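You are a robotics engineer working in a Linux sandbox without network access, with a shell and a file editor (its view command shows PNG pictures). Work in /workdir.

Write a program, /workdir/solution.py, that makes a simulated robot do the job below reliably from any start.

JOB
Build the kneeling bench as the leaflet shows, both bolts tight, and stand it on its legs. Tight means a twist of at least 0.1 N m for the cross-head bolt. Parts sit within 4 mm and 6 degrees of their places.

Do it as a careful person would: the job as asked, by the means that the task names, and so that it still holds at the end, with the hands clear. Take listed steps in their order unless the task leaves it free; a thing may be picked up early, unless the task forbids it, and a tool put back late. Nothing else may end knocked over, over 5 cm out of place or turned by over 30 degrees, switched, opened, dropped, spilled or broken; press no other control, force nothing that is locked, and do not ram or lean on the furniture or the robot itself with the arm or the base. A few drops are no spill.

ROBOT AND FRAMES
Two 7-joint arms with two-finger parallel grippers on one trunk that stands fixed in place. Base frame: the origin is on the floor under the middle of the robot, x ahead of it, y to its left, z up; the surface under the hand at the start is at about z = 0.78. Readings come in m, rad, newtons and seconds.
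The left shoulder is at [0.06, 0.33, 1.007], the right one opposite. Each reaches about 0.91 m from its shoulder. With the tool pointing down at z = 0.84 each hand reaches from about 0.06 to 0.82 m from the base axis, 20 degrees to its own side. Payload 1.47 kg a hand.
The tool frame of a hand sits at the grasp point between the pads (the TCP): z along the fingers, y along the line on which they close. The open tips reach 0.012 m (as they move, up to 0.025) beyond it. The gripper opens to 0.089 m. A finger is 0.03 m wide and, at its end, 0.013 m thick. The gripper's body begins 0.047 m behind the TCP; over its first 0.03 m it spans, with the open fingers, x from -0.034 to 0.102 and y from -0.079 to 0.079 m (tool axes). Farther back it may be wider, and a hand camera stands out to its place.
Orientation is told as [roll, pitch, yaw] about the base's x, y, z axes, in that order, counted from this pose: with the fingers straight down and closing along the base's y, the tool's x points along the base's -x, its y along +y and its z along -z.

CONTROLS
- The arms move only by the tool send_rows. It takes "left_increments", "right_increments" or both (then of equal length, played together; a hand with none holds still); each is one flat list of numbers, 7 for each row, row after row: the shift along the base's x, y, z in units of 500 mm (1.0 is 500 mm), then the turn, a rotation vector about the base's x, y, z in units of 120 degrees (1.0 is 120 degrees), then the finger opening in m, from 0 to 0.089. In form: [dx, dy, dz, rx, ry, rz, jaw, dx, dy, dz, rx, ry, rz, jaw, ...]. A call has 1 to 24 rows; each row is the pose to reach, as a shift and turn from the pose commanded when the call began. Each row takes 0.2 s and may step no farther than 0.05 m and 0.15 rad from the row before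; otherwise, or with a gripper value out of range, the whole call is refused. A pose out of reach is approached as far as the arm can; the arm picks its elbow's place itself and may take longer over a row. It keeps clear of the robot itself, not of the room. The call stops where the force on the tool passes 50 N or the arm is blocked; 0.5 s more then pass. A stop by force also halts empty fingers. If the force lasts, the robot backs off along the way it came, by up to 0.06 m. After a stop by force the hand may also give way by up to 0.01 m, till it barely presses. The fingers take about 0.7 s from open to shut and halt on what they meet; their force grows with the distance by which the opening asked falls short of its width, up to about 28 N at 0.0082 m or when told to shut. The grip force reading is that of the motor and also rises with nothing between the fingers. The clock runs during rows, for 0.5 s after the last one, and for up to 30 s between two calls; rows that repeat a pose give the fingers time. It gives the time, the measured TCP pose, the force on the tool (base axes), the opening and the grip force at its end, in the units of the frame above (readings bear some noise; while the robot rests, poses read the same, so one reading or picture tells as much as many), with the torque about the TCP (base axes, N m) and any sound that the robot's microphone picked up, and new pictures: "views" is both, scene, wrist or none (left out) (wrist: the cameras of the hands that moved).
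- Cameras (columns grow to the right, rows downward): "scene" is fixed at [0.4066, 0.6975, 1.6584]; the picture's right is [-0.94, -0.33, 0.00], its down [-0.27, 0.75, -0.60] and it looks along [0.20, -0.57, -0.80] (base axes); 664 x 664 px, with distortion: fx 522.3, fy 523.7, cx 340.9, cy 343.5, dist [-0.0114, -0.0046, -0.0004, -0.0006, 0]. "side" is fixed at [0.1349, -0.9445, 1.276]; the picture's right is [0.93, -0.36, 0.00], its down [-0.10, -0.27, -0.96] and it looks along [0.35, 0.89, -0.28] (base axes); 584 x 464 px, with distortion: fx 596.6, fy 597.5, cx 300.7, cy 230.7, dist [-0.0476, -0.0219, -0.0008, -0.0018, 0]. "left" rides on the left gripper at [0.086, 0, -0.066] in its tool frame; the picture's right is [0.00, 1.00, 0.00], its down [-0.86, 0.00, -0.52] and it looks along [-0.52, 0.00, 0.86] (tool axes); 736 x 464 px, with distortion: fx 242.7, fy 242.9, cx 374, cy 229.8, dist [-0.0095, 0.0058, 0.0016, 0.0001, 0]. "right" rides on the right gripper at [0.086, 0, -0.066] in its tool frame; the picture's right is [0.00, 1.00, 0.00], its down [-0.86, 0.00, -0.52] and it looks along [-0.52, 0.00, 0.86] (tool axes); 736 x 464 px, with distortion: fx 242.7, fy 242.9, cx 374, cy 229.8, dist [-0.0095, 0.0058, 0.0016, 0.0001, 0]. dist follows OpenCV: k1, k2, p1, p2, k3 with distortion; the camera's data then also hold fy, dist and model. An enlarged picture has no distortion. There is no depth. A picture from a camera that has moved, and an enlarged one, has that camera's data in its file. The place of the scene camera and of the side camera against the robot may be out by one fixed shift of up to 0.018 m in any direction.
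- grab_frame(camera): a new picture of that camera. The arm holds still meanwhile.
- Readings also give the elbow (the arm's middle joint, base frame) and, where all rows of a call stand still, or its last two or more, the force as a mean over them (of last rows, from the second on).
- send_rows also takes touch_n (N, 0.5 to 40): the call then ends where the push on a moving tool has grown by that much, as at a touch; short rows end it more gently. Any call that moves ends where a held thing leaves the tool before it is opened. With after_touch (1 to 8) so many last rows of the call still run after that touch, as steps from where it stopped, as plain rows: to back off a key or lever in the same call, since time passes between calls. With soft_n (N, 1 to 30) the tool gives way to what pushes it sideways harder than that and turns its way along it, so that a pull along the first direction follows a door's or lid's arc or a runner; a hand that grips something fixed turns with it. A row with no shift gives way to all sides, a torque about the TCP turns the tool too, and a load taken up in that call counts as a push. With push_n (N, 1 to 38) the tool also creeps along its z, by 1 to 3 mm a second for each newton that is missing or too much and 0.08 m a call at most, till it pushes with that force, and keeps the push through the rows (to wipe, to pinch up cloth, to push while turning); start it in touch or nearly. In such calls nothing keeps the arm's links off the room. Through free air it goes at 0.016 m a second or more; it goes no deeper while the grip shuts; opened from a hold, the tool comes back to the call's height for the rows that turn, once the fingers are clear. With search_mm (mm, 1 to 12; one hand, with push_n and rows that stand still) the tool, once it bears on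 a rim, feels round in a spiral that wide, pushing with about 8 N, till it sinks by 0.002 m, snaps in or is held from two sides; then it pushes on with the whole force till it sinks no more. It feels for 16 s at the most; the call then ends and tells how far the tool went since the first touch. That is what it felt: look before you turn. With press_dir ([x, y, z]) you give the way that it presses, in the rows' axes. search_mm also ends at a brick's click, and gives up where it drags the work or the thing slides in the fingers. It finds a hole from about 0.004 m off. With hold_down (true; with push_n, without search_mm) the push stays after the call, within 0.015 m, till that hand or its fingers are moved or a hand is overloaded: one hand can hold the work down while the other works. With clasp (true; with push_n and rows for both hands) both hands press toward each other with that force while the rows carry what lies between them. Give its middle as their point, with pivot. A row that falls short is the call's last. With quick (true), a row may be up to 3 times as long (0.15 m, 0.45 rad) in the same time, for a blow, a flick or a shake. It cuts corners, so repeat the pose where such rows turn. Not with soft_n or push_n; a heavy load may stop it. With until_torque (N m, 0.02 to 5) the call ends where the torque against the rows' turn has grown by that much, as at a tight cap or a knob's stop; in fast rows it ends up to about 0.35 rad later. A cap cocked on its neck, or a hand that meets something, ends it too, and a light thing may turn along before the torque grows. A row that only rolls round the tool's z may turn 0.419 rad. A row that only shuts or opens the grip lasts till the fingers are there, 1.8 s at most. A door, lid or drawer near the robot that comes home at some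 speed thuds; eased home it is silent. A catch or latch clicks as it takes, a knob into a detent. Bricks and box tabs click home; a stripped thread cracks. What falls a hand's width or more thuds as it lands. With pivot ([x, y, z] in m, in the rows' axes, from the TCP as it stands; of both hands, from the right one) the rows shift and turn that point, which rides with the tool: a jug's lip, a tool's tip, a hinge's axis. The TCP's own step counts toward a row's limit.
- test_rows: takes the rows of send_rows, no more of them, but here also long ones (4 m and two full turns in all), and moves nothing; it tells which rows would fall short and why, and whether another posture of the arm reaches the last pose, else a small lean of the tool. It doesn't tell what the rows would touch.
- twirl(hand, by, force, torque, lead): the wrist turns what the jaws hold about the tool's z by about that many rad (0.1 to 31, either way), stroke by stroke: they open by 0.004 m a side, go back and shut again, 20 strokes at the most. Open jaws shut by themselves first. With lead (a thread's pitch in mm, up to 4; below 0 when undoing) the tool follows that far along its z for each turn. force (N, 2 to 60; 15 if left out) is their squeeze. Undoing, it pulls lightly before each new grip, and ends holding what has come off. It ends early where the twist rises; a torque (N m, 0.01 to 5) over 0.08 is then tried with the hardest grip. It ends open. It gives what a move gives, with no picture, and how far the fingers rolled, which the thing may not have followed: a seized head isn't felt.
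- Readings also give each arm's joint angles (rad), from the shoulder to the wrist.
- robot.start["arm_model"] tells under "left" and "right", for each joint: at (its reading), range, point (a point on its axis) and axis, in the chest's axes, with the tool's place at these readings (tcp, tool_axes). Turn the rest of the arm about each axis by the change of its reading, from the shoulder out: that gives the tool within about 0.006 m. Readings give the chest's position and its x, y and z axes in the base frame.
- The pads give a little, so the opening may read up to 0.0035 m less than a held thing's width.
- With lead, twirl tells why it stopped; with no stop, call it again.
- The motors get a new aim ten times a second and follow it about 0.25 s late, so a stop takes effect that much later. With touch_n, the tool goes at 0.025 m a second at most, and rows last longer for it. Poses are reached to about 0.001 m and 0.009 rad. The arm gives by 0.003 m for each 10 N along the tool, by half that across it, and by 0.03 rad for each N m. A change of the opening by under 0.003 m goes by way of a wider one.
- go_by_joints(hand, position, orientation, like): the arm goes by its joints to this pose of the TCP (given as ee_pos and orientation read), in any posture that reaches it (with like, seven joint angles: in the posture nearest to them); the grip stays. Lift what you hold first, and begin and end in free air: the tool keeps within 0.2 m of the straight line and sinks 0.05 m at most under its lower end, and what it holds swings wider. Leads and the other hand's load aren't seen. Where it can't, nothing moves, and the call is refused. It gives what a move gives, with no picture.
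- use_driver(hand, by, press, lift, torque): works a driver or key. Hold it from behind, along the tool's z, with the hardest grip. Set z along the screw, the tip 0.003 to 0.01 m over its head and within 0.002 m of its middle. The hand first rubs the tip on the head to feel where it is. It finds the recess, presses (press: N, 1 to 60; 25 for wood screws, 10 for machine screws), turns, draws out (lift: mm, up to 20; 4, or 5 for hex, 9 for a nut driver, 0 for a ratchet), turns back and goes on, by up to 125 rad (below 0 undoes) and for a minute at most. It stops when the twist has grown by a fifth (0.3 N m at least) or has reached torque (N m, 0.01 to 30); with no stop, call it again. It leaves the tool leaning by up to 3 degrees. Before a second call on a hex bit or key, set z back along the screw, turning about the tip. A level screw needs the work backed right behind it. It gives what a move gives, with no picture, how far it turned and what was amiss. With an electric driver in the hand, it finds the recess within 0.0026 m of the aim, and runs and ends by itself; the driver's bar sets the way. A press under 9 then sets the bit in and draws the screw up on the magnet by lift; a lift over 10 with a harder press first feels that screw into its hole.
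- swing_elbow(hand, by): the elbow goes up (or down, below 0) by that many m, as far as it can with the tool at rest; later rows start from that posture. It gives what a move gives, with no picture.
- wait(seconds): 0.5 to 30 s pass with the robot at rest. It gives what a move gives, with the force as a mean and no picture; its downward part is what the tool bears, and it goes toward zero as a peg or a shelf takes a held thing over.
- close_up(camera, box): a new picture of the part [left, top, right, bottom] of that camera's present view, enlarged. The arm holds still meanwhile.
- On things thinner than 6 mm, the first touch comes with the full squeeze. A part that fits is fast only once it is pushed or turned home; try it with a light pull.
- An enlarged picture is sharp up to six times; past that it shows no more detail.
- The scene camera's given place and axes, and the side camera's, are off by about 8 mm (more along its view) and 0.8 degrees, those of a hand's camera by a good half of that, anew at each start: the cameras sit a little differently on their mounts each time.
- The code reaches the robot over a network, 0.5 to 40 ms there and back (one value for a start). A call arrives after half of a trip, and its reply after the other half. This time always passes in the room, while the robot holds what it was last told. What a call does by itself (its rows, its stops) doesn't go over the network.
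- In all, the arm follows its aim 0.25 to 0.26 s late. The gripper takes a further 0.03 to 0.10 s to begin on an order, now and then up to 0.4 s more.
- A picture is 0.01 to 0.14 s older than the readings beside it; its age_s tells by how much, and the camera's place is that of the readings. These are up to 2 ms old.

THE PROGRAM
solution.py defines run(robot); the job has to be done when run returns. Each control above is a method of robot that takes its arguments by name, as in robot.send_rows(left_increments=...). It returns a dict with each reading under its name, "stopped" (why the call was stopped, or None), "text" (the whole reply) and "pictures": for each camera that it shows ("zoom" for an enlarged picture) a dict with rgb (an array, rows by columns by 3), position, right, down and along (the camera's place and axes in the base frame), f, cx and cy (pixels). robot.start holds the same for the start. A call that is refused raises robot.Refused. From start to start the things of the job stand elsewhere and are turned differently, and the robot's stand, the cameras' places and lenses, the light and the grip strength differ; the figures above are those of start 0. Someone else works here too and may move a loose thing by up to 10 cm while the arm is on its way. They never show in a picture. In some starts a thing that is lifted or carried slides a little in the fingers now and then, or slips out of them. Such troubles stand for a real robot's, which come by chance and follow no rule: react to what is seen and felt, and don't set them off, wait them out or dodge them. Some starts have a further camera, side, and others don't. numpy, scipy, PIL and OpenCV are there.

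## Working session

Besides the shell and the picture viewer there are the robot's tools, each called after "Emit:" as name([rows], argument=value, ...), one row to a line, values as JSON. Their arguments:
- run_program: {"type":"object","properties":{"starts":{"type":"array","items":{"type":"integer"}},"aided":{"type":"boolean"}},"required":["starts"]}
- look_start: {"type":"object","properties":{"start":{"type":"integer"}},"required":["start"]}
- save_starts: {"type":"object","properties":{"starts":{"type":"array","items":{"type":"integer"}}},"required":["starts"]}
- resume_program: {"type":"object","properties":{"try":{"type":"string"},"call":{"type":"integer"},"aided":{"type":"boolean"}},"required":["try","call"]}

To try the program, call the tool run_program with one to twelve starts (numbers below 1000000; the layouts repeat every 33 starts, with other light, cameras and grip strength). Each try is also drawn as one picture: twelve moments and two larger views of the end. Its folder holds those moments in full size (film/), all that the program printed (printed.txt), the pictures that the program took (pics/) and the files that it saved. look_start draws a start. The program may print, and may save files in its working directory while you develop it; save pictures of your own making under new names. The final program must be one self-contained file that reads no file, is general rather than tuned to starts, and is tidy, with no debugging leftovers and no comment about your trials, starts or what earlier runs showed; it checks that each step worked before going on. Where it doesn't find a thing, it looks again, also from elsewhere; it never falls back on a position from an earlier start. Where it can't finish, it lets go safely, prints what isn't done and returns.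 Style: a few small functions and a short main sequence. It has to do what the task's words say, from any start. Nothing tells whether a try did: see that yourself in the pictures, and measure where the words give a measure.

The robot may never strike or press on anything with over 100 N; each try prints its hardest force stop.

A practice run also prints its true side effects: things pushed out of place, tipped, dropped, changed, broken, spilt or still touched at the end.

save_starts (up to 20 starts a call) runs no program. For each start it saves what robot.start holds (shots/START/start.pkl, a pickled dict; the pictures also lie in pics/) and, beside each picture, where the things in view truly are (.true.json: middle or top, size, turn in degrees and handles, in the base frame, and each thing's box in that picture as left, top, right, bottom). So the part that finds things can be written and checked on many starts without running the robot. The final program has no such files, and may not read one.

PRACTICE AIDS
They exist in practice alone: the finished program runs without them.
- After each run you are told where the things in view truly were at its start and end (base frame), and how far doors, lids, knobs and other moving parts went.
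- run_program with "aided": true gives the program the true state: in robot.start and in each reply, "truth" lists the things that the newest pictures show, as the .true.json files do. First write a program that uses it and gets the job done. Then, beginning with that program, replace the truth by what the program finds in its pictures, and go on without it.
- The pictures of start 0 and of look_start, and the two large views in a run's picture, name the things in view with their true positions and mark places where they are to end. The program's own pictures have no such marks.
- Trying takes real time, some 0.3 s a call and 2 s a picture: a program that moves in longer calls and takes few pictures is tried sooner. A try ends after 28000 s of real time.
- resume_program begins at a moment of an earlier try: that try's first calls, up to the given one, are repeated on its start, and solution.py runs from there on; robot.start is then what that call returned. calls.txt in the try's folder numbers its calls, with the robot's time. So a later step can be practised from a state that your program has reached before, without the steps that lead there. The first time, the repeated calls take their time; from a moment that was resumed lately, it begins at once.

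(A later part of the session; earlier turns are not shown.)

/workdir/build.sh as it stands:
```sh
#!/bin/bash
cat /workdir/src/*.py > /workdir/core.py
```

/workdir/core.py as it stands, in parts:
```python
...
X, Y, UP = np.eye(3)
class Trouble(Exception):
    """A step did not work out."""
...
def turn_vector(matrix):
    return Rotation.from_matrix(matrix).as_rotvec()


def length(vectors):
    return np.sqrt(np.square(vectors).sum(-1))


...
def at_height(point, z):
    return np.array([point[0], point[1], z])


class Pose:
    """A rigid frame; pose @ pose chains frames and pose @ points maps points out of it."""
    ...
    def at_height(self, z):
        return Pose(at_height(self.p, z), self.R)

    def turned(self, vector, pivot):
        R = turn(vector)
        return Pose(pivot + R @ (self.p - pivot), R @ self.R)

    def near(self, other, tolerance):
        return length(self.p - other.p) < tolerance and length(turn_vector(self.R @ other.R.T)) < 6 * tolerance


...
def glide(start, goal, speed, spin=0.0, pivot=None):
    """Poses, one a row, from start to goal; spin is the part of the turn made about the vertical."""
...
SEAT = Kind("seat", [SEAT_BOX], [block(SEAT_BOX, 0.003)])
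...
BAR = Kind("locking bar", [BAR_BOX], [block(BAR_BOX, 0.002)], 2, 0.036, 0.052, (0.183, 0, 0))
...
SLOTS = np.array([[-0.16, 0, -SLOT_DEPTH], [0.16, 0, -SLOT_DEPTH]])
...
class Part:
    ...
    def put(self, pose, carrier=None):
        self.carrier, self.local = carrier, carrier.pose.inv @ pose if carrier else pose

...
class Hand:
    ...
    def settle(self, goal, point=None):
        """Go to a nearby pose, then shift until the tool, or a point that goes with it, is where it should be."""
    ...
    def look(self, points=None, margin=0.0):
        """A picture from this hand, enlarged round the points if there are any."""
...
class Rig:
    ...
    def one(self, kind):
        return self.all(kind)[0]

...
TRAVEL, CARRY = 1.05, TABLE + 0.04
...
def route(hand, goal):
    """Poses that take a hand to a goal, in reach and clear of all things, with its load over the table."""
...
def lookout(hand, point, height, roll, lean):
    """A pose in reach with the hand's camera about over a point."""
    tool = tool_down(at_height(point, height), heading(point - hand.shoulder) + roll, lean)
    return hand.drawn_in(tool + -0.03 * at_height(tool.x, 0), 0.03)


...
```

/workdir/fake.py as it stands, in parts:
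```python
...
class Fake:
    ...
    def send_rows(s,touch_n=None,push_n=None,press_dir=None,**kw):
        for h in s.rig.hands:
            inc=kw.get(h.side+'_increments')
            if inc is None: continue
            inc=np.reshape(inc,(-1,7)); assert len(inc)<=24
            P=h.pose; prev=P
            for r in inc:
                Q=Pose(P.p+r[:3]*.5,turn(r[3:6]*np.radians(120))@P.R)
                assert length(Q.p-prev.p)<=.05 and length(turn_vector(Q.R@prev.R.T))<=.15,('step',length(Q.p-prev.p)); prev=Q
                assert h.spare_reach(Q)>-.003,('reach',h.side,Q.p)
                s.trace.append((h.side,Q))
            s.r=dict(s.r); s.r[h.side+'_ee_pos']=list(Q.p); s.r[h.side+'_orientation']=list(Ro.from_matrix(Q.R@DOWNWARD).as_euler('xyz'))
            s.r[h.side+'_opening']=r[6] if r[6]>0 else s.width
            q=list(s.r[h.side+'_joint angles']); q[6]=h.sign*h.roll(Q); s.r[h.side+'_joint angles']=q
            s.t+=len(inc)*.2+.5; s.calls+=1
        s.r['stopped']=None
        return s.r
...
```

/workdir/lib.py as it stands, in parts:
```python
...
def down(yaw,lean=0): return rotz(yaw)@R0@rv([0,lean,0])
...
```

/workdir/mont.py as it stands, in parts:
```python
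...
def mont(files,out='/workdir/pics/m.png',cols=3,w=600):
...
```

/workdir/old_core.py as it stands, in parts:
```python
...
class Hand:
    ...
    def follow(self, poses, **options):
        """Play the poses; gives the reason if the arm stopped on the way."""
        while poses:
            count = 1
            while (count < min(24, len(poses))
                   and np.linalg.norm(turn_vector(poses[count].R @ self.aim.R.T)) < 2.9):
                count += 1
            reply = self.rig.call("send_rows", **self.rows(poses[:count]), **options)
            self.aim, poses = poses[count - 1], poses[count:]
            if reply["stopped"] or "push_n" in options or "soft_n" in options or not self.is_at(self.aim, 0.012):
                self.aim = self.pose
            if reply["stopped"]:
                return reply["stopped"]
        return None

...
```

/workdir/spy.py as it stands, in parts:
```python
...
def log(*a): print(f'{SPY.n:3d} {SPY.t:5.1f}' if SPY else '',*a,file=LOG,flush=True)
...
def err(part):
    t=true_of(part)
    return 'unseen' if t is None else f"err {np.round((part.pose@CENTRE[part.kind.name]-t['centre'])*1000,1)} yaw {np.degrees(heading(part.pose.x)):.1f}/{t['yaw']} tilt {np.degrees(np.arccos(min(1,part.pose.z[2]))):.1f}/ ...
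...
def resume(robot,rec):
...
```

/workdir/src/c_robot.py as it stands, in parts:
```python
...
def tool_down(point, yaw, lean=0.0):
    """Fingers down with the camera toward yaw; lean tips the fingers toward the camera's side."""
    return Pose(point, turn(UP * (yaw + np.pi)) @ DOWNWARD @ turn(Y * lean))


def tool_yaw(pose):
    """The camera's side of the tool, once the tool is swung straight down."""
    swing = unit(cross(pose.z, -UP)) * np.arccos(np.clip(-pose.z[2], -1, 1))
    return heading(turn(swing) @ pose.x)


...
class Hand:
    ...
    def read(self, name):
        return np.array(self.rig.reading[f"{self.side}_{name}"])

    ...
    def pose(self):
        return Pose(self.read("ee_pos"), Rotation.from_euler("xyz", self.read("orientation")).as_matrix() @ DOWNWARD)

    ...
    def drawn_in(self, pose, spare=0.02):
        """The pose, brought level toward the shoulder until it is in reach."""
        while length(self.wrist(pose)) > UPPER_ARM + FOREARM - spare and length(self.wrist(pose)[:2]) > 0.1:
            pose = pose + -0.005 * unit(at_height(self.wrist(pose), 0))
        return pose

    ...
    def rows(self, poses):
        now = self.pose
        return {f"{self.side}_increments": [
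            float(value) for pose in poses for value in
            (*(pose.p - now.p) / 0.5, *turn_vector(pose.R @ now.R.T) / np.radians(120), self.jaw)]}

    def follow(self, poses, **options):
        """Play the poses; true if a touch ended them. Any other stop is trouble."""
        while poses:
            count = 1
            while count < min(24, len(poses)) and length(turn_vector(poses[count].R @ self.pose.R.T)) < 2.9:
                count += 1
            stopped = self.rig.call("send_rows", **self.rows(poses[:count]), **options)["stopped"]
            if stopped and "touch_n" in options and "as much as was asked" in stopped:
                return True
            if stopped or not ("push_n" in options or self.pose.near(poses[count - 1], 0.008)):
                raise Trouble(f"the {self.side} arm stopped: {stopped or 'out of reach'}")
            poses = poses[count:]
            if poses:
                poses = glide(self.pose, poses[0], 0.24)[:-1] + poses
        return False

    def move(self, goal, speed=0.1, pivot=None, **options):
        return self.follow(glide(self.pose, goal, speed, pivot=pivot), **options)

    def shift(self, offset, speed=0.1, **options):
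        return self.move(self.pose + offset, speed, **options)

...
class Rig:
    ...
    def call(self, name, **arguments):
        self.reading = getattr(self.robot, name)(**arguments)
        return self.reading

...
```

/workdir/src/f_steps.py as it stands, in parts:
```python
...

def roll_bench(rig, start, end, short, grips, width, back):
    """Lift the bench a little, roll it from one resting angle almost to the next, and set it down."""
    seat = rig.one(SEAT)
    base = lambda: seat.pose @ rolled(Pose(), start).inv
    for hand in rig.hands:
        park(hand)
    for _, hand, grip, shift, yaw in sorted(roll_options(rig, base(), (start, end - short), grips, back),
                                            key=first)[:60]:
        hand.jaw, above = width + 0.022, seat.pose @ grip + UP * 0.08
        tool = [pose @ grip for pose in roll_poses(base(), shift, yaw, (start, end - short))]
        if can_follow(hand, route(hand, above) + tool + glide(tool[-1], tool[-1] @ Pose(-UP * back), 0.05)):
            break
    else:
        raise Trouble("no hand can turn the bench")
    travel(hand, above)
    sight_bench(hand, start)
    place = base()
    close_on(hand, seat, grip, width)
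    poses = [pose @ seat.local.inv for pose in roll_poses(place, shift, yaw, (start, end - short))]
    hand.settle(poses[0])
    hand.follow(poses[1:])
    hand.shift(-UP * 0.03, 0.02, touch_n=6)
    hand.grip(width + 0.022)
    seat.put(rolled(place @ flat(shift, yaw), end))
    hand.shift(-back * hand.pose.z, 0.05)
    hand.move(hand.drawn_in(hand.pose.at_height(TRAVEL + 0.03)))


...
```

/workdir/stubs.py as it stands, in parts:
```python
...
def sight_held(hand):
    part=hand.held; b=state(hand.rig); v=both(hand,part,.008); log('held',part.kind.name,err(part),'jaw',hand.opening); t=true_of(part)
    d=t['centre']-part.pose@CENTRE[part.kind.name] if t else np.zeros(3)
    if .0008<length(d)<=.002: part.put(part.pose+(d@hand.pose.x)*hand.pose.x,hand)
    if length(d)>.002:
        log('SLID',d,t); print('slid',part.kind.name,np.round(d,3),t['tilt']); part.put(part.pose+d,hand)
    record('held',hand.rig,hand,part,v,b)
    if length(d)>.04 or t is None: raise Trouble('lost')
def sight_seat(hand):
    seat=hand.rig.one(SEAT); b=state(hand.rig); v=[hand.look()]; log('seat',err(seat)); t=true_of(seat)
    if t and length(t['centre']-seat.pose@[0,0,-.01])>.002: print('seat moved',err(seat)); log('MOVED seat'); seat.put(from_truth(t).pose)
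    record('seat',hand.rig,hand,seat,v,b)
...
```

View /workdir/pics/m.png

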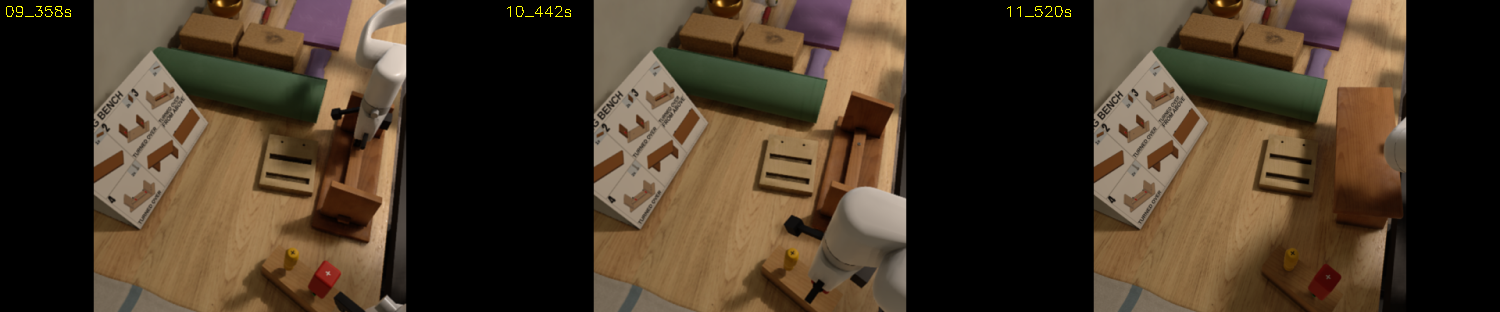

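```bash
cd /workdir; python - <<'E'
s=open('src/c_robot.py').read()
old=s[s.index('            stopped = self.rig.call("send_rows"'):s.index('            poses = poses[count:]')]
new='''            reply = self.rig.call("send_rows", **self.rows(poses[:count]), **options)
            stopped = reply["stopped"]
            if stopped and "touch_n" in options and "as much as was asked" in stopped:
                return True
            if stopped or ("out of reach" in reply["text"] and not self.pose.near(poses[count - 1], 0.008)):
                raise Trouble(f"the {self.side} arm stopped: {stopped or 'out of reach'}")
'''
s=s.replace(old,new); open('src/c_robot.py','w').write(s)
s=open('src/f_steps.py').read()
s=s.replace('''def roll_bench(''','''def way_out(hand, pose, back):
    """Poses that draw the open fingers back off the bench, and then up while they swing to point down."""
    free = pose @ Pose(-UP * back)
    return glide(pose, free, 0.05) + glide(free, hand.drawn_in(tool_down(at_height(free.p, TRAVEL), tool_yaw(free))), 0.12)


def roll_bench(''')
s=s.replace("tool + glide(tool[-1], tool[-1] @ Pose(-UP * back), 0.05))","tool + way_out(hand, tool[-1], back))")
s=s.replace('''    hand.shift(-back * hand.pose.z, 0.05)
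    hand.move(hand.drawn_in(hand.pose.at_height(TRAVEL + 0.03)))
''','''    hand.follow(way_out(hand, hand.pose, back))
''')
open('src/f_steps.py','w').write(s)
s=open('stubs.py').read()
s=s.replace('''    if .0008<length(d)<=.002''','''    if part.kind is BAR and t and abs(d[2])>.0015 and abs(part.local.p[0])>.03:
        arm=(part.pose.p-hand.pose.p)@part.pose.x; log('PITCH',d,t); print('pitched bar',np.round(d,3),t['tilt'])
        part.put(part.pose.turned(-part.pose.y*np.arcsin(np.clip(d[2]/arm,-1,1)),hand.pose@[0,0,.012]),hand); d=t['centre']-part.pose.p
    if .0008<length(d)<=.002''')
s=s.replace("if t and length(t['centre']-seat.pose@[0,0,-.01])>.002: print('seat moved',err(seat));","if t and length(t['centre']-seat.pose@[0,0,-.01])>.0012:")
open('stubs.py','w').write(s)
s=open('fake.py').read()
s=s.replace("s.r['stopped']=None","s.r['stopped']=None; s.r['text']=''")
open('fake.py','w').write(s)
E
./build.sh; python fake.py 2 | cut -c1-60
```

```text
2 ok t=366 calls=154 cpu=23 leg:l ln0.00 r0.6 s190 | leg:r l
```

Emit:
run_program(starts=[0,1,4,5,7,8,9,11], aided=true)

```text
start 0: the program ran to its end; ended at 540 s after 339 calls; force stops 0; side effects: none; picture: runs/028_start0/film.png
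truly, at the start (base frame, m): bench seat middle [0.449, 0.1, 0.79], turned -91.0 degrees; bench leg middle [0.668, 0.158, 0.881], turned -73.0 degrees; bench leg middle [0.689, 0.091, 0.881], turned 107.0 degrees; locking bar middle [0.622, 0.421, 0.789], turned -1.0 degrees; cross-head bolt middle [0.708, 0.304, 0.799], turned -24.0 degrees; cross-head bolt middle [0.628, 0.343, 0.799], turned -42.0 degrees; electric cross screwdriver middle [0.438, 0.501, 0.939], turned 11.0 degrees; way bar (green end pushed in: it drives in; red: o middle [0.439, 0.497, 0.888], slid to 0.005 (shut -0.005, open 0.005); cross screwdriver middle [0.52, 0.518, 0.881], turned 11.0 degrees; electric cross screwdriver shaft middle [0.438, 0.502, 0.835], turned to 0.0 degrees (shut 0.0, open 360.0); tool block middle [0.48, 0.51, 0.815], turned 11.0 degrees; leg holder middle [0.686, 0.101, 0.795], turned -73.0 degrees
truly, at the end (base frame, m): bench seat middle [0.442, 0.102, 0.941], turned -91.0 degrees; bench leg middle [0.427, -0.058, 0.857], turned -91.0 degrees; bench leg middle [0.432, 0.262, 0.857], turned -91.0 degrees; locking bar middle [0.438, 0.101, 0.913], turned 89.0 degrees; cross-head bolt middle [0.438, 0.017, 0.919], turned 163.0 degrees; electric cross screwdriver middle [0.44, 0.502, 0.939], turned 11.0 degrees; way bar (green end pushed in: it drives in; red: o middle [0.44, 0.497, 0.888], slid to 0.005 (shut -0.005, open 0.005); cross screwdriver middle [0.52, 0.518, 0.881], turned 10.0 degrees; electric cross screwdriver shaft middle [0.438, 0.502, 0.835], turned to -7892.7 degrees (shut 0.0, open 360.0); tool block middle [0.48, 0.51, 0.815], turned 10.0 degrees
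truly, parts that move: way bar (green end pushed in: it drives in; red: o slides from -5 (shut) to 5 (open) mm: 5 at the start, 5 to 5 on the way, 5 at the end; electric cross screwdriver shaft turns from 0 (shut) to 360 (open) degrees: 0 at the start, -7892.8 to 0 on the way, -7892.7 at the end; left prop table drawer slides from 0 (shut) to 705 (open) mm: 0 at the start, 0 to 0 on the way, 0 at the end; right prop table drawer slides from 0 (shut) to 705 (open) mm: 0 at the start, 0 to 0 on the way, 0 at the end
slid leg [ 0.    -0.    -0.005] 1
pitched bar [-0.001 -0.    -0.007] 5
pitched bar [-0.    -0.    -0.005] 2
slid electric driver [ 0.001 -0.    -0.005] 0
slid electric driver [-0.001  0.     0.004] 1
sim 540 real 991

start 1: the program ran to its end; ended at 557 s after 327 calls; force stops 0; side effects: none; picture: runs/028_start1/film.png
truly, at the start (base frame, m): bench seat middle [0.308, -0.177, 0.79], turned -88.0 degrees; bench leg middle [0.516, -0.075, 0.881], turned -91.0 degrees; bench leg middle [0.515, -0.145, 0.881], turned 89.0 degrees; locking bar middle [0.596, 0.088, 0.789], turned -3.0 degrees; cross-head bolt middle [0.438, -0.012, 0.799], turned -157.0 degrees; cross-head bolt middle [0.482, -0.262, 0.799], turned 70.0 degrees; electric cross screwdriver middle [0.352, 0.173, 0.939], turned 0.0 degrees; way bar (green end pushed in: it drives in; red: o middle [0.352, 0.169, 0.888], slid to 0.005 (shut -0.005, open 0.005); cross screwdriver middle [0.435, 0.175, 0.881], turned 0.0 degrees; flaxseed eye pillow middle [0.526, -0.625, 0.792]; electric cross screwdriver shaft middle [0.352, 0.174, 0.835], turned to 0.0 degrees (shut 0.0, open 360.0); tool block middle [0.394, 0.174, 0.815], turned 0.0 degrees; rolled green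 yoga mat middle [0.775, -0.389, 0.841]; leg holder middle [0.515, -0.135, 0.795], turned -91.0 degrees; cork yoga block middle [0.72, -0.65, 0.818], turned -2.0 degrees
truly, at the end (base frame, m): bench seat middle [0.306, -0.178, 0.941], turned -89.0 degrees; bench leg middle [0.298, -0.339, 0.857], turned -89.0 degrees; bench leg middle [0.291, -0.019, 0.857], turned -89.0 degrees; locking bar middle [0.302, -0.178, 0.913], turned 91.0 degrees; cross-head bolt middle [0.301, -0.093, 0.919], turned 100.0 degrees; cross-head bolt middle [0.305, -0.263, 0.919], turned 138.0 degrees; flaxseed eye pillow middle [0.526, -0.625, 0.792]; electric cross screwdriver middle [0.353, 0.173, 0.939], turned -1.0 degrees
truly, parts that move: way bar (green end pushed in: it drives in; red: o slides from -5 (shut) to 5 (open) mm: 5 at the start, 5 to 5 on the way, 5 at the end; electric cross screwdriver shaft turns from 0 (shut) to 360 (open) degrees: 0 at the start, -5864.9 to 0.3 on the way, -5864.9 at the end; left prop table drawer slides from 0 (shut) to 705 (open) mm: 0 at the start, 0 to 0 on the way, 0 at the end; right prop table drawer slides from 0 (shut) to 705 (open) mm: 0 at the start, 0 to 0 on the way, 0 at the end
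slid leg [-0.001 -0.    -0.004] 1
sim 557 real 966

start 4: the program ran to its end; ended at 306 s after 185 calls; force stops 0; side effects: none; picture: runs/028_start4/film.png
truly, at the start (base frame, m): bench seat middle [0.517, 0.071, 0.79], turned -95.0 degrees; bench leg middle [0.724, 0.189, 0.881], turned -92.0 degrees; bench leg middle [0.721, 0.119, 0.881], turned 88.0 degrees; locking bar middle [0.726, 0.331, 0.789], turned 1.0 degrees; cross-head bolt middle [0.72, 0.252, 0.799], turned -97.0 degrees; cross-head bolt middle [0.689, -0.018, 0.799], turned 158.0 degrees; electric cross screwdriver middle [0.569, 0.432, 0.939], turned -7.0 degrees; way bar (green end pushed in: it drives in; red: o middle [0.568, 0.427, 0.888], slid to 0.005 (shut -0.005, open 0.005); cross screwdriver middle [0.652, 0.423, 0.881], turned -7.0 degrees; electric cross screwdriver shaft middle [0.569, 0.433, 0.835], turned to 0.0 degrees (shut 0.0, open 360.0); tool block middle [0.611, 0.428, 0.815], turned -7.0 degrees; leg holder middle [0.722, 0.129, 0.795], turned -92.0 degrees
truly, at the end (base frame, m): bench seat middle [0.517, 0.071, 0.79], turned -95.0 degrees; bench leg middle [0.531, 0.231, 0.875], turned -95.0 degrees; bench leg middle [0.504, -0.088, 0.875], turned -95.0 degrees; locking bar middle [0.518, 0.071, 0.819], turned 85.0 degrees; cross-head bolt middle [0.72, 0.252, 0.799], turned -97.0 degrees; cross-head bolt middle [0.689, -0.019, 0.799], turned 144.0 degrees; leg holder middle [0.721, 0.129, 0.795], turned -92.0 degrees; rolled green yoga mat middle [0.975, -0.138, 0.841]; electric cross screwdriver middle [0.569, 0.432, 0.939], turned -7.0 degrees; flaxseed eye pillow middle [0.726, -0.375, 0.792]; left prop table drawer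 middle [0.772, 0.288, 0.663], slid to 0.0 (shut 0.0, open 0.705); way bar (green end pushed in: it drives in; red: o middle [0.568, 0.427, 0.888], slid to 0.005 (shut -0.005, open 0.005); electric cross screwdriver shaft middle [0.569, 0.433, 0.835], turned to 0.0 degrees (shut 0.0, open 360.0); cross screwdriver middle [0.652, 0.423, 0.881], turned -7.0 degrees; leaflet middle [1.085, 0.203, 0.913], turned -86.0 degrees; cork yoga block middle [0.92, -0.4, 0.818], turned -2.0 degrees
truly, parts that move: way bar (green end pushed in: it drives in; red: o slides from -5 (shut) to 5 (open) mm: 5 at the start, 5 to 5 on the way, 5 at the end; electric cross screwdriver shaft turns from 0 (shut) to 360 (open) degrees: 0 at the start, 0 to 0 on the way, 0 at the end; left prop table drawer slides from 0 (shut) to 705 (open) mm: 0 at the start, 0 to 0 on the way, 0 at the end
pitched bar [ 0.001 -0.001 -0.004] 3
pitched bar [ 0.     0.001 -0.005] 2
FAIL Trouble('the right arm stopped: stopped in row 6 (right hand): the held thing left the tool; the commanded pose is now the measured one') ['set_bolts', 'pick', 'shift', 'move', 'follow']
sim 306 real 537

start 5: the program ran to its end; ended at 468 s after 296 calls; force stops 0; side effects: none; picture: runs/028_start5/film.png
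truly, at the start (base frame, m): bench seat middle [0.368, 0.051, 0.79], turned -90.0 degrees; bench leg middle [0.595, 0.137, 0.881], turned -87.0 degrees; bench leg middle [0.599, 0.067, 0.881], turned 93.0 degrees; locking bar middle [0.678, 0.356, 0.789], turned 34.0 degrees; cross-head bolt middle [0.474, 0.227, 0.799], turned 85.0 degrees; cross-head bolt middle [0.598, -0.045, 0.799], turned 46.0 degrees; electric cross screwdriver middle [0.34, 0.349, 0.939], turned 35.0 degrees; cross screwdriver middle [0.42, 0.354, 0.881], turned 2.0 degrees; way bar (green end pushed in: it drives in; red: o middle [0.341, 0.346, 0.888], slid to 0.005 (shut -0.005, open 0.005); electric cross screwdriver shaft middle [0.337, 0.35, 0.835], turned to 0.7 degrees (shut 0.0, open 360.0); tool block middle [0.379, 0.352, 0.815], turned 2.0 degrees; flaxseed eye pillow middle [0.576, -0.425, 0.792]; leg holder middle [0.598, 0.077, 0.795], turned -87.0 degrees
truly, at the end (base frame, m): bench seat middle [0.37, 0.052, 0.79], turned -90.0 degrees; bench leg middle [0.369, 0.212, 0.875], turned -90.0 degrees; bench leg middle [0.371, -0.108, 0.875], turned -90.0 degrees; locking bar middle [0.371, 0.051, 0.819], turned 90.0 degrees; cross-head bolt middle [0.371, -0.033, 0.813], turned -136.0 degrees; cross-head bolt middle [0.37, 0.137, 0.812], turned 111.0 degrees; leg holder middle [0.598, 0.077, 0.795], turned -87.0 degrees; electric cross screwdriver middle [0.335, 0.347, 0.939], turned 36.0 degrees; way bar (green end pushed in: it drives in; red: o middle [0.339, 0.344, 0.888], slid to 0.005 (shut -0.005, open 0.005); electric cross screwdriver shaft middle [0.336, 0.35, 0.835], turned to -8021.7 degrees (shut 0.0, open 360.0); tool block middle [0.379, 0.352, 0.815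], turned 2.0 degrees; cross screwdriver middle [0.423, 0.354, 0.881], turned 2.0 degrees; left prop table drawer middle [0.622, 0.238, 0.663], slid to 0.0 (shut 0.0, open 0.705)
truly, parts that move: way bar (green end pushed in: it drives in; red: o slides from -5 (shut) to 5 (open) mm: 5 at the start, 5 to 5 on the way, 5 at the end; electric cross screwdriver shaft turns from 0 (shut) to 360 (open) degrees: 0.7 at the start, -8021.7 to 0.7 on the way, -8021.7 at the end; left prop table drawer slides from 0 (shut) to 705 (open) mm: 0 at the start, 0 to 0 on the way, 0 at the end
slid leg [ 0.     0.    -0.006] 1
slid electric driver [-0.     0.001 -0.007] 1
slid electric driver [ 0.    -0.     0.002] 2
slid electric driver [0.    0.001 0.002] 2
FAIL Trouble('the right arm stopped: stopped in row 9 (right hand): the held thing left the tool; the commanded pose is now the measured one') ['stand_up', 'g', 'roll_bench', 'follow']
sim 468 real 886

start 7: the program ran to its end; ended at 504 s after 299 calls; force stops 0; side effects: none; picture: runs/028_start7/film.png
truly, at the start (base frame, m): bench seat middle [0.449, 0.094, 0.79], turned -91.0 degrees; bench leg middle [0.682, 0.287, 0.881], turned -101.0 degrees; bench leg middle [0.668, 0.218, 0.881], turned 79.0 degrees; locking bar middle [0.71, 0.379, 0.789], turned -2.0 degrees; cross-head bolt middle [0.592, 0.025, 0.799], turned -154.0 degrees; cross-head bolt middle [0.78, 0.09, 0.799], turned 158.0 degrees; electric cross screwdriver middle [0.546, 0.469, 0.939], turned 15.0 degrees; way bar (green end pushed in: it drives in; red: o middle [0.547, 0.464, 0.888], slid to 0.005 (shut -0.005, open 0.005); electric cross screwdriver shaft middle [0.546, 0.47, 0.835], turned to 0.0 degrees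 (shut 0.0, open 360.0); cross screwdriver middle [0.627, 0.491, 0.881], turned 15.0 degrees; tool block middle [0.587, 0.481, 0.815], turned 15.0 degrees; leg holder middle [0.67, 0.228, 0.795], turned -101.0 degrees
truly, at the end (base frame, m): bench seat middle [0.449, 0.097, 0.941], turned -91.0 degrees; bench leg middle [0.44, 0.257, 0.857], turned -91.0 degrees; bench leg middle [0.436, -0.063, 0.857], turned -91.0 degrees; locking bar middle [0.445, 0.097, 0.913], turned 89.0 degrees; cross-head bolt middle [0.447, 0.182, 0.919], turned -13.0 degrees; cross-head bolt middle [0.445, 0.012, 0.919], turned -39.0 degrees; electric cross screwdriver middle [0.549, 0.47, 0.939], turned 15.0 degrees; way bar (green end pushed in: it drives in; red: o middle [0.549, 0.464, 0.888], slid to 0.005 (shut -0.005, open 0.005); electric cross screwdriver shaft middle [0.546, 0.469, 0.835], turned to -5466.4 degrees (shut 0.0, open 360.0); cross screwdriver middle [0.627, 0.49, 0.881], turned 15.0 degrees; tool block middle [0.587, 0.48, 0.815], turned 15.0 degrees
truly, parts that move: way bar (green end pushed in: it drives in; red: o slides from -5 (shut) to 5 (open) mm: 5 at the start, 5 to 5 on the way, 5 at the end; electric cross screwdriver shaft turns from 0 (shut) to 360 (open) degrees: 0 at the start, -5466.5 to 0 on the way, -5466.4 at the end; left prop table drawer slides from 0 (shut) to 705 (open) mm: 0 at the start, 0 to 0 on the way, 0 at the end; right prop table drawer slides from 0 (shut) to 705 (open) mm: 0 at the start, 0 to 0 on the way, 0 at the end
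sim 504 real 882

start 8: the program ran to its end; ended at 163 s after 101 calls; force stops 0; side effects: none; picture: runs/028_start8/film.png
truly, at the start (base frame, m): bench seat middle [0.339, 0.015, 0.79], turned -87.0 degrees; bench leg middle [0.539, 0.069, 0.881], turned -90.0 degrees; bench leg middle [0.539, -0.001, 0.881], turned 90.0 degrees; locking bar middle [0.549, 0.302, 0.789], turned 0.0 degrees; cross-head bolt middle [0.524, 0.221, 0.799], turned -69.0 degrees; cross-head bolt middle [0.648, 0.176, 0.799], turned -46.0 degrees; electric cross screwdriver middle [0.338, 0.408, 0.939], turned -14.0 degrees; cross screwdriver middle [0.419, 0.388, 0.881], turned -14.0 degrees; way bar (green end pushed in: it drives in; red: o middle [0.336, 0.403, 0.888], slid to 0.005 (shut -0.005, open 0.005); electric cross screwdriver shaft middle [0.338, 0.408, 0.835], turned to 0.0 degrees (shut 0.0, open 360.0); tool block middle [0.379, 0.398, 0.815], turned -14.0 degrees; leg holder middle [0.539, 0.009, 0.795], turned -90.0 degrees
truly, at the end (base frame, m): bench seat middle [0.339, 0.015, 0.79], turned -87.0 degrees; bench leg middle [0.33, 0.175, 0.875], turned -87.0 degrees; bench leg middle [0.348, -0.144, 0.875], turned -87.0 degrees; locking bar middle [0.548, 0.293, 0.789], turned -2.0 degrees; cross-head bolt middle [0.524, 0.221, 0.799], turned -69.0 degrees; cross-head bolt middle [0.648, 0.176, 0.799], turned -46.0 degrees; cross screwdriver middle [0.419, 0.388, 0.881], turned -14.0 degrees; electric cross screwdriver middle [0.338, 0.408, 0.939], turned -14.0 degrees; way bar (green end pushed in: it drives in; red: o middle [0.336, 0.403, 0.888], slid to 0.005 (shut -0.005, open 0.005); tool block middle [0.379, 0.398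, 0.815], turned -14.0 degrees; electric cross screwdriver shaft middle [0.338, 0.408, 0.835], turned to 0.0 degrees (shut 0.0, open 360.0); leg holder middle [0.539, 0.009, 0.795], turned -90.0 degrees; leaflet middle [0.915, 0.18, 0.913], turned -85.0 degrees; flaxseed eye pillow middle [0.526, -0.425, 0.792]
truly, parts that move: way bar (green end pushed in: it drives in; red: o slides from -5 (shut) to 5 (open) mm: 5 at the start, 5 to 5 on the way, 5 at the end; electric cross screwdriver shaft turns from 0 (shut) to 360 (open) degrees: 0 at the start, 0 to 0 on the way, 0 at the end
slid leg [ 0.013  0.    -0.015] 1
slid leg [ 0.    -0.    -0.002] 1
FAIL Trouble('the left arm stopped: stopped in row 15 (left hand): the held thing left the tool; the commanded pose is now the measured one') ['fit_bar', 'start_bar', 'pass_bar', 'bring', 'travel', 'follow']
sim 163 real 267

start 9: the program ran to its end; ended at 541 s after 347 calls; force stops 0; side effects: none; picture: runs/028_start9/film.png
truly, at the start (base frame, m): bench seat middle [0.435, 0.109, 0.79], turned -92.0 degrees; bench leg middle [0.641, 0.19, 0.881], turned -91.0 degrees; bench leg middle [0.639, 0.12, 0.881], turned 89.0 degrees; locking bar middle [0.715, 0.422, 0.789], turned 129.0 degrees; cross-head bolt middle [0.555, 0.252, 0.799], turned 156.0 degrees; cross-head bolt middle [0.616, -0.02, 0.799], turned 49.0 degrees; electric cross screwdriver middle [0.436, 0.403, 0.939], turned 35.0 degrees; way bar (green end pushed in: it drives in; red: o middle [0.439, 0.399, 0.888], slid to 0.005 (shut -0.005, open 0.005); cross screwdriver middle [0.504, 0.451, 0.881], turned 35.0 degrees; electric cross screwdriver shaft middle [0.436, 0.403, 0.835], turned to 0.0 degrees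 (shut 0.0, open 360.0); tool block middle [0.47, 0.428, 0.815], turned 35.0 degrees; leg holder middle [0.64, 0.13, 0.795], turned -91.0 degrees
truly, at the end (base frame, m): bench seat middle [0.432, 0.109, 0.941], turned -92.0 degrees; bench leg middle [0.427, 0.269, 0.857], turned -92.0 degrees; bench leg middle [0.414, -0.05, 0.857], turned -92.0 degrees; locking bar middle [0.428, 0.109, 0.913], turned -92.0 degrees; cross-head bolt middle [0.433, 0.194, 0.919], turned 130.0 degrees; cross-head bolt middle [0.426, 0.024, 0.919], turned 118.0 degrees; electric cross screwdriver middle [0.438, 0.403, 0.939], turned 33.0 degrees; way bar (green end pushed in: it drives in; red: o middle [0.439, 0.399, 0.888], slid to 0.005 (shut -0.005, open 0.005); cross screwdriver middle [0.503, 0.451, 0.881], turned 35.0 degrees; electric cross screwdriver shaft middle [0.435, 0.403, 0.835], turned to -6105.8 degrees (shut 0.0, open 360.0); tool block middle [0.469, 0.427, 0.815], turned 35.0 degrees
truly, parts that move: way bar (green end pushed in: it drives in; red: o slides from -5 (shut) to 5 (open) mm: 5 at the start, 5 to 5 on the way, 5 at the end; electric cross screwdriver shaft turns from 0 (shut) to 360 (open) degrees: 0 at the start, -6105.8 to 0 on the way, -6105.8 at the end; left prop table drawer slides from 0 (shut) to 705 (open) mm: 0 at the start, 0 to 0 on the way, 0 at the end
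sim 541 real 999

start 11: the program ran to its end; ended at 173 s after 138 calls; force stops 0; side effects: kb leg0 is still touched; picture: runs/028_start11/film.png
truly, at the start (base frame, m): bench seat middle [0.375, 0.165, 0.79], turned -94.0 degrees; bench leg middle [0.607, 0.24, 0.881], turned -67.0 degrees; bench leg middle [0.635, 0.175, 0.881], turned 113.0 degrees; locking bar middle [0.572, 0.435, 0.789], turned 2.0 degrees; cross-head bolt middle [0.492, 0.118, 0.799], turned -91.0 degrees; cross-head bolt middle [0.627, 0.342, 0.799], turned 37.0 degrees; electric cross screwdriver middle [0.341, 0.514, 0.939], turned 2.0 degrees; cross screwdriver middle [0.424, 0.519, 0.881], turned 2.0 degrees; way bar (green end pushed in: it drives in; red: o middle [0.341, 0.51, 0.888], slid to 0.005 (shut -0.005, open 0.005); electric cross screwdriver shaft middle [0.341, 0.515, 0.835], turned to 0.0 degrees (shut 0.0, open 360.0); tool block middle [0.383, 0.517, 0.815], turned 2.0 degrees; leg holder middle [0.631, 0.184, 0.795], turned -67.0 degrees; flaxseed eye pillow middle [0.576, -0.275, 0.792]
truly, at the end (base frame, m): bench seat middle [0.375, 0.165, 0.79], turned -93.0 degrees; bench leg middle [0.384, 0.326, 0.89], turned -94.0 degrees; bench leg middle [0.635, 0.175, 0.881], turned 113.0 degrees; locking bar middle [0.572, 0.435, 0.789], turned 2.0 degrees; cross-head bolt middle [0.492, 0.118, 0.799], turned -91.0 degrees; cross-head bolt middle [0.627, 0.342, 0.799], turned 37.0 degrees; electric cross screwdriver middle [0.341, 0.514, 0.939], turned 2.0 degrees; way bar (green end pushed in: it drives in; red: o middle [0.341, 0.51, 0.888], slid to 0.005 (shut -0.005, open 0.005); cross screwdriver middle [0.424, 0.519,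 0.881], turned 2.0 degrees; electric cross screwdriver shaft middle [0.341, 0.515, 0.835], turned to 0.0 degrees (shut 0.0, open 360.0); tool block middle [0.383, 0.517, 0.815], turned 2.0 degrees; leg holder middle [0.631, 0.184, 0.795], turned -67.0 degrees; left prop table drawer middle [0.622, 0.388, 0.663], slid to 0.0 (shut 0.0, open 0.705)
truly, parts that move: way bar (green end pushed in: it drives in; red: o slides from -5 (shut) to 5 (open) mm: 5 at the start, 5 to 5 on the way, 5 at the end; electric cross screwdriver shaft turns from 0 (shut) to 360 (open) degrees: 0 at the start, 0 to 0 on the way, 0 at the end; left prop table drawer slides from 0 (shut) to 705 (open) mm: 0 at the start, 0 to 0 on the way, 0 at the end
FAIL Trouble('the leg does not go in') ['set_legs', 'g', 'insert']
sim 173 real 284
```

```bash
cd /workdir; for s in 0 1 4 5 8; do echo == $s; grep "SLID\|PITCH\|left the tool\|MOVED" runs/028_start$s/log.txt | cut -c1-190; done; echo == 11; grep -v "touch_n': 6" runs/028_start11/log.txt | sed -n 5,22p | cut -c1-120; python - <<'E'
import glob,mont
fs=[sorted(glob.glob(f'runs/028_start{s}/film/*'))[-1] for s in (4,5,8,11)]
mont.mont(fs,cols=4,w=450)
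E
```

```text
== 0
 63 106.3 SLID [ 0.0002 -0.     -0.0051] {'name': 'bench leg', 'centre': [0.447, -0.061, 0.902], 'size': [0.018, 0.13, 0.174], 'yaw': -91.0, 'tilt': 1, 'foot_top_z': [0.814, 0.99]}
120 187.5 PITCH [-0.0006 -0.     -0.0075] {'name': 'locking bar', 'centre': [0.403, 0.1, 0.827], 'size': [0.366, 0.036, 0.018], 'yaw': -25.0, 'tilt': 5, 'foot_top_z': [0.804, 0.851]}
140 234.4 PITCH [-0.0002 -0.0003 -0.0047] {'name': 'locking bar', 'centre': [0.443, -0.274, 0.815], 'size': [0.366, 0.036, 0.018], 'yaw': 89.0, 'tilt': 2, 'foot_top_z': [0.8, 0.831]}
228 361.4 MOVED seat
252 393.7 SLID [ 0.0006 -0.0003 -0.0054] {'name': 'electric cross screwdriver', 'centre': [0.445, 0.015, 1.016], 'size': [0.042, 0.042, 0.134], 'yaw': -46.0, 'tilt': 0, 'foot_top_z': [0.949,
267 415.9 SLID [-0.0008  0.0003  0.0042] {'name': 'electric cross screwdriver', 'centre': [0.447, 0.014, 1.008], 'size': [0.042, 0.042, 0.134], 'yaw': -46.0, 'tilt': 1, 'foot_top_z': [0.94, 
== 1
 62 109.5 SLID [-0.0006 -0.0005 -0.0041] {'name': 'bench leg', 'centre': [0.312, -0.337, 0.904], 'size': [0.018, 0.13, 0.174], 'yaw': -88.0, 'tilt': 1, 'foot_top_z': [0.817, 0.991]}
== 4
108 172.4 PITCH [ 0.0007 -0.0005 -0.0036] {'name': 'locking bar', 'centre': [0.472, 0.075, 0.828], 'size': [0.366, 0.036, 0.018], 'yaw': -38.0, 'tilt': 3, 'foot_top_z': [0.81, 0.846]}
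128 219.2 PITCH [ 0.0002  0.0013 -0.0048] {'name': 'locking bar', 'centre': [0.485, -0.298, 0.815], 'size': [0.366, 0.036, 0.018], 'yaw': 85.0, 'tilt': 2, 'foot_top_z': [0.8, 0.831]}
185 306.2      r {} [0.6882, -0.0179, 0.8682] F [-0.3, -1.0, -0.2] M [0.06, -0.04, 0.0] jaw 0.0 stopped in row 6 (right hand): the held thing left the tool; the commanded pose is now the mea
core.Trouble: the right arm stopped: stopped in row 6 (right hand): the held thing left the tool; the commanded pose is now the measured one
== 5
 82 129.5 SLID [ 0.0002  0.0001 -0.0061] {'name': 'bench leg', 'centre': [0.368, -0.108, 0.901], 'size': [0.018, 0.13, 0.174], 'yaw': -90.0, 'tilt': 1, 'foot_top_z': [0.813, 0.989]}
234 382.4 SLID [-0.0004  0.0009 -0.0066] {'name': 'electric cross screwdriver', 'centre': [0.368, -0.034, 1.014], 'size': [0.042, 0.042, 0.134], 'yaw': -90.0, 'tilt': 1, 'foot_top_z': [0.947
249 399.8 SLID [ 0.0002 -0.0004  0.002 ] {'name': 'electric cross screwdriver', 'centre': [0.368, 0.137, 1.023], 'size': [0.042, 0.042, 0.134], 'yaw': -30.0, 'tilt': 2, 'foot_top_z': [0.955,
271 427.2 SLID [0.0002 0.0008 0.0019] {'name': 'electric cross screwdriver', 'centre': [0.368, 0.137, 1.006], 'size': [0.042, 0.042, 0.134], 'yaw': -30.0, 'tilt': 2, 'foot_top_z': [0.938, 1.
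296 467.6      r {} [0.3766, 0.0517, 0.8666] F [0.4, -0.3, 0.6] M [-0.03, -0.01, -0.02] jaw 0.0002 stopped in row 9 (right hand): the held thing left the tool; the commanded pose is now the 
core.Trouble: the right arm stopped: stopped in row 9 (right hand): the held thing left the tool; the commanded pose is now the measured one
== 8
 61 104.6 SLID [ 0.0134  0.0003 -0.0145] {'name': 'bench leg', 'centre': [0.341, 0.175, 0.892], 'size': [0.018, 0.13, 0.174], 'yaw': -87.0, 'tilt': 1, 'foot_top_z': [0.804, 0.98]}
 84 134.2 SLID [ 0.0001 -0.0001 -0.0023] {'name': 'bench leg', 'centre': [0.348, -0.144, 0.905], 'size': [0.018, 0.13, 0.174], 'yaw': -87.0, 'tilt': 1, 'foot_top_z': [0.817, 0.993]}
101 163.4      l {} [0.5137, 0.26, 1.0244] F [1.0, 0.0, -0.5] M [0.04, 0.0, 0.01] jaw 0.0002 heard: thud stopped in row 15 (left hand): the held thing left the tool; the commanded pose is no
core.Trouble: the left arm stopped: stopped in row 15 (left hand): the held thing left the tool; the commanded pose is now the measured one
== 11
 53  93.6 close_on left leg [0.6066 0.2394 0.9353] lean 0.01 roll 0.6 q7 0.6 jaw 0.0178
 56  95.3 held leg err [ 0.   0.3 -0.3] yaw 112.6/-67.0 tilt 0.3/0 jaw 0.0178
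 59  99.1 held leg err [0.  0.3 0.4] yaw 86.3/-94.0 tilt 0.2/0 jaw 0.0178
 60  99.1 seat err [0.3 0.1 0. ] yaw 86.1/-94.0 tilt 0.0/0
 63 102.6      l {'touch_n': 3.5} [0.3855, 0.3247, 0.9388] F [0.5, 0.0, -1.4] M [-0.09, 0.03, -0.01] jaw 0.0178 stopped 
 66 105.4      l {'touch_n': 3.5} [0.3862, 0.324, 0.9404] F [-1.3, -0.6, -0.8] M [0.03, -0.01, -0.01] jaw 0.0178 stopped
 69 108.3      l {'touch_n': 3.5} [0.3856, 0.3254, 0.9399] F [-0.1, 0.5, -1.7] M [0.03, -0.01, 0.03] jaw 0.0178 stopped 
 71 110.6      l {'touch_n': 3.5} [0.3854, 0.3246, 0.94] F [0.2, 0.0, -1.6] M [0.02, -0.01, 0.01] jaw 0.0178 stopped in 
 74 113.4      l {'touch_n': 3.5} [0.3875, 0.3256, 0.9414] F [0.3, 0.1, -1.4] M [-0.02, 0.0, 0.01] jaw 0.0178 stopped in
 78 117.2      l {'touch_n': 3.5} [0.3852, 0.3241, 0.9392] F [-0.6, -0.3, -0.3] M [0.02, -0.02, 0.05] jaw 0.0178 stopped
 81 120.0      l {'touch_n': 3.5} [0.3868, 0.3244, 0.941] F [-0.6, -0.3, -2.2] M [0.01, -0.05, 0.01] jaw 0.0178 stopped 
 85 123.7      l {'touch_n': 3.5} [0.3837, 0.3236, 0.9399] F [0.1, -0.1, -1.8] M [-0.02, -0.02, 0.0] jaw 0.0178 stopped 
 89 127.3      l {'touch_n': 3.5} [0.3869, 0.3258, 0.9408] F [-1.3, 0.9, -0.5] M [-0.01, 0.0, 0.03] jaw 0.0178 stopped i
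 93 131.0      l {'touch_n': 3.5} [0.3845, 0.3252, 0.9388] F [0.6, 0.4, -0.4] M [-0.03, -0.06, 0.02] jaw 0.0178 stopped 
 96 133.8      l {'touch_n': 3.5} [0.3866, 0.3229, 0.9411] F [0.5, 0.1, -0.1] M [0.03, 0.01, -0.01] jaw 0.0178 stopped i
100 137.4      l {'touch_n': 3.5} [0.3861, 0.3264, 0.9405] F [-1.1, 0.1, -1.6] M [0.02, 0.01, 0.01] jaw 0.0178 stopped i
104 140.9      l {'touch_n': 3.5} [0.3887, 0.3231, 0.9413] F [-0.3, -0.7, -1.4] M [0.0, 0.0, -0.01] jaw 0.0178 stopped i
108 144.7      l {'touch_n': 3.5} [0.3832, 0.3254, 0.9392] F [-0.4, 0.1, -1.1] M [0.04, -0.03, 0.0] jaw 0.0178 stopped i
```

View /workdir/pics/m.png

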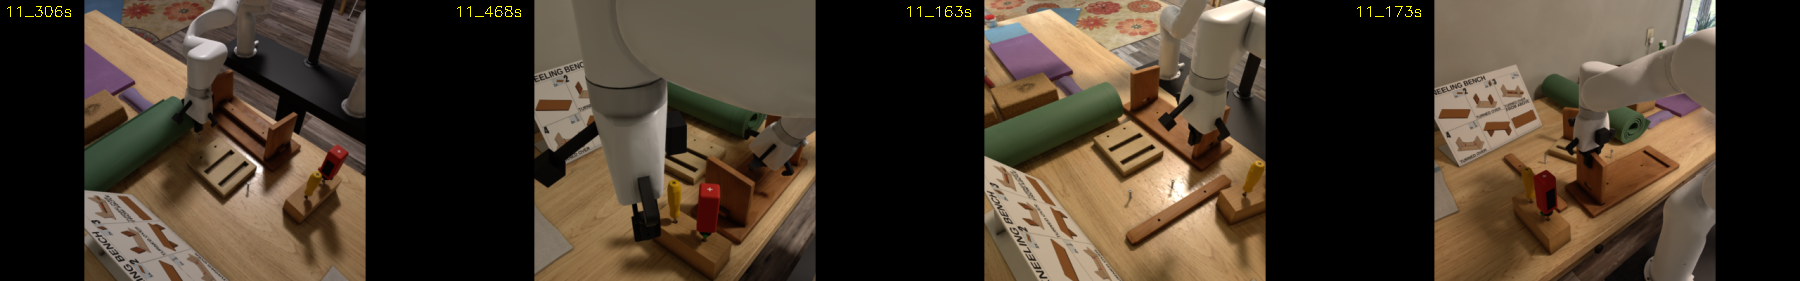

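```bash
cd /workdir; ls runs/028_start11/rec; cat > solution.py <<'E'
import spy,core
from spy import *
def run(robot):
    rig=resume(robot,'028_start11/rec/008'); h=rig.hands[0]; seat=rig.one(SEAT); leg=h.held
    slot=min(SLOTS,key=lambda s:length(seat.pose@s-leg.pose.p)); goal=seat.pose@Pose(slot)
    rel=lambda: np.r_[(goal.inv@leg.pose).p*1000,turn_vector((goal.inv@leg.pose).R)*1000].round(1)
    print('start',rel())
    for d in (0.002,0.004,0.006,0.008,-0.008,-0.006,-0.004,0.02,-0.017,0.03,-0.033,0.03,-0.028):
        h.follow([h.pose.turned(UP*d,h.pose.p)]); print(d,rel())
    for k in range(6):
        b=goal+UP*.02
        h.follow([(b@leg.local.inv).turned(UP*.03,h.pose.p)]); h.follow([b@leg.local.inv]*2); print('back',rel())
    import cv2
    o=h.other
    h.settle((goal+UP*.015)@leg.local.inv,(goal+UP*.015).p); print(rel())
    h.shift(-UP*.008,.015,touch_n=3.5); print('touch',rel())
    for k,s in enumerate((-1,1)):
        cv2.imwrite(f'a{k}.png',h.look(goal@[0,s*.065,.012],.02).rgb[...,::-1])
    o.follow(route(o,lookout(o,seat.pose@[-.02,0,0],.9,0.6,.5)))
    for k,s in enumerate((-1,1)):
        cv2.imwrite(f'b{k}.png',o.look(goal@[0,s*.06,.012],.02).rgb[...,::-1])
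E
```

```text
001_find_seat_.pkl
002_cal_.pkl
003_cal_.pkl
004_survey_.pkl
005_sight_leg.pkl
006_held_leg.pkl
007_held_leg.pkl
008_seat_seat.pkl
```

Emit:
resume_program(try="028_start11", call=60, aided=true)

```text
start 11: the program crashed; ended at 100 s after 0 calls; force stops 0; side effects: kb leg0 is still touched; picture: runs/029_start11/film.png
truly, at the start (base frame, m): bench seat middle [0.375, 0.165, 0.79], turned -94.0 degrees; bench leg middle [0.607, 0.24, 0.881], turned -67.0 degrees; bench leg middle [0.635, 0.175, 0.881], turned 113.0 degrees; locking bar middle [0.572, 0.435, 0.789], turned 2.0 degrees; cross-head bolt middle [0.492, 0.118, 0.799], turned -91.0 degrees; cross-head bolt middle [0.627, 0.342, 0.799], turned 37.0 degrees; electric cross screwdriver middle [0.341, 0.514, 0.939], turned 2.0 degrees; cross screwdriver middle [0.424, 0.519, 0.881], turned 2.0 degrees; way bar (green end pushed in: it drives in; red: o middle [0.341, 0.51, 0.888], slid to 0.005 (shut -0.005, open 0.005); electric cross screwdriver shaft middle [0.341, 0.515, 0.835], turned to 0.0 degrees (shut 0.0, open 360.0); tool block middle [0.383, 0.517, 0.815], turned 2.0 degrees; leg holder middle [0.631, 0.184, 0.795], turned -67.0 degrees; flaxseed eye pillow middle [0.576, -0.275, 0.792]
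truly, at the end (base frame, m): bench seat middle [0.375, 0.165, 0.79], turned -94.0 degrees; bench leg middle [0.386, 0.324, 0.907], turned -94.0 degrees; bench leg middle [0.635, 0.175, 0.881], turned 113.0 degrees; locking bar middle [0.572, 0.435, 0.789], turned 2.0 degrees; cross-head bolt middle [0.492, 0.118, 0.799], turned -91.0 degrees; cross-head bolt middle [0.627, 0.342, 0.799], turned 37.0 degrees; electric cross screwdriver middle [0.341, 0.514, 0.939], turned 2.0 degrees; way bar (green end pushed in: it drives in; red: o middle [0.341, 0.51, 0.888], slid to 0.005 (shut -0.005, open 0.005); cross screwdriver middle [0.424, 0.519, 0.881], turned 2.0 degrees; electric cross screwdriver shaft middle [0.341, 0.515, 0.835], turned to 0.0 degrees (shut 0.0, open 360.0); tool block middle [0.383, 0.517, 0.815], turned 2.0 degrees; leg holder middle [0.631, 0.184, 0.795], turned -67.0 degrees; left prop table drawer middle [0.622, 0.388, 0.663], slid to 0.0 (shut 0.0, open 0.705)
truly, parts that move: way bar (green end pushed in: it drives in; red: o slides from -5 (shut) to 5 (open) mm: 5 at the start, 5 to 5 on the way, 5 at the end; electric cross screwdriver shaft turns from 0 (shut) to 360 (open) degrees: 0 at the start, 0 to 0 on the way, 0 at the end; left prop table drawer slides from 0 (shut) to 705 (open) mm: 0 at the start, 0 to 0 on the way, 0 at the end
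Traceback (most recent call last):
  File "solution.py", line 1, in <module>
    import spy,core
ModuleNotFoundError: No module named 'spy'
```

```bash
cd /workdir; sed -i '1i import sys; sys.path.insert(0,"/workdir")' solution.py; cat runs/028_start11/solution.py
```

```text
import sys; sys.path.insert(0,'/workdir')
import stubs
from spy import run
```

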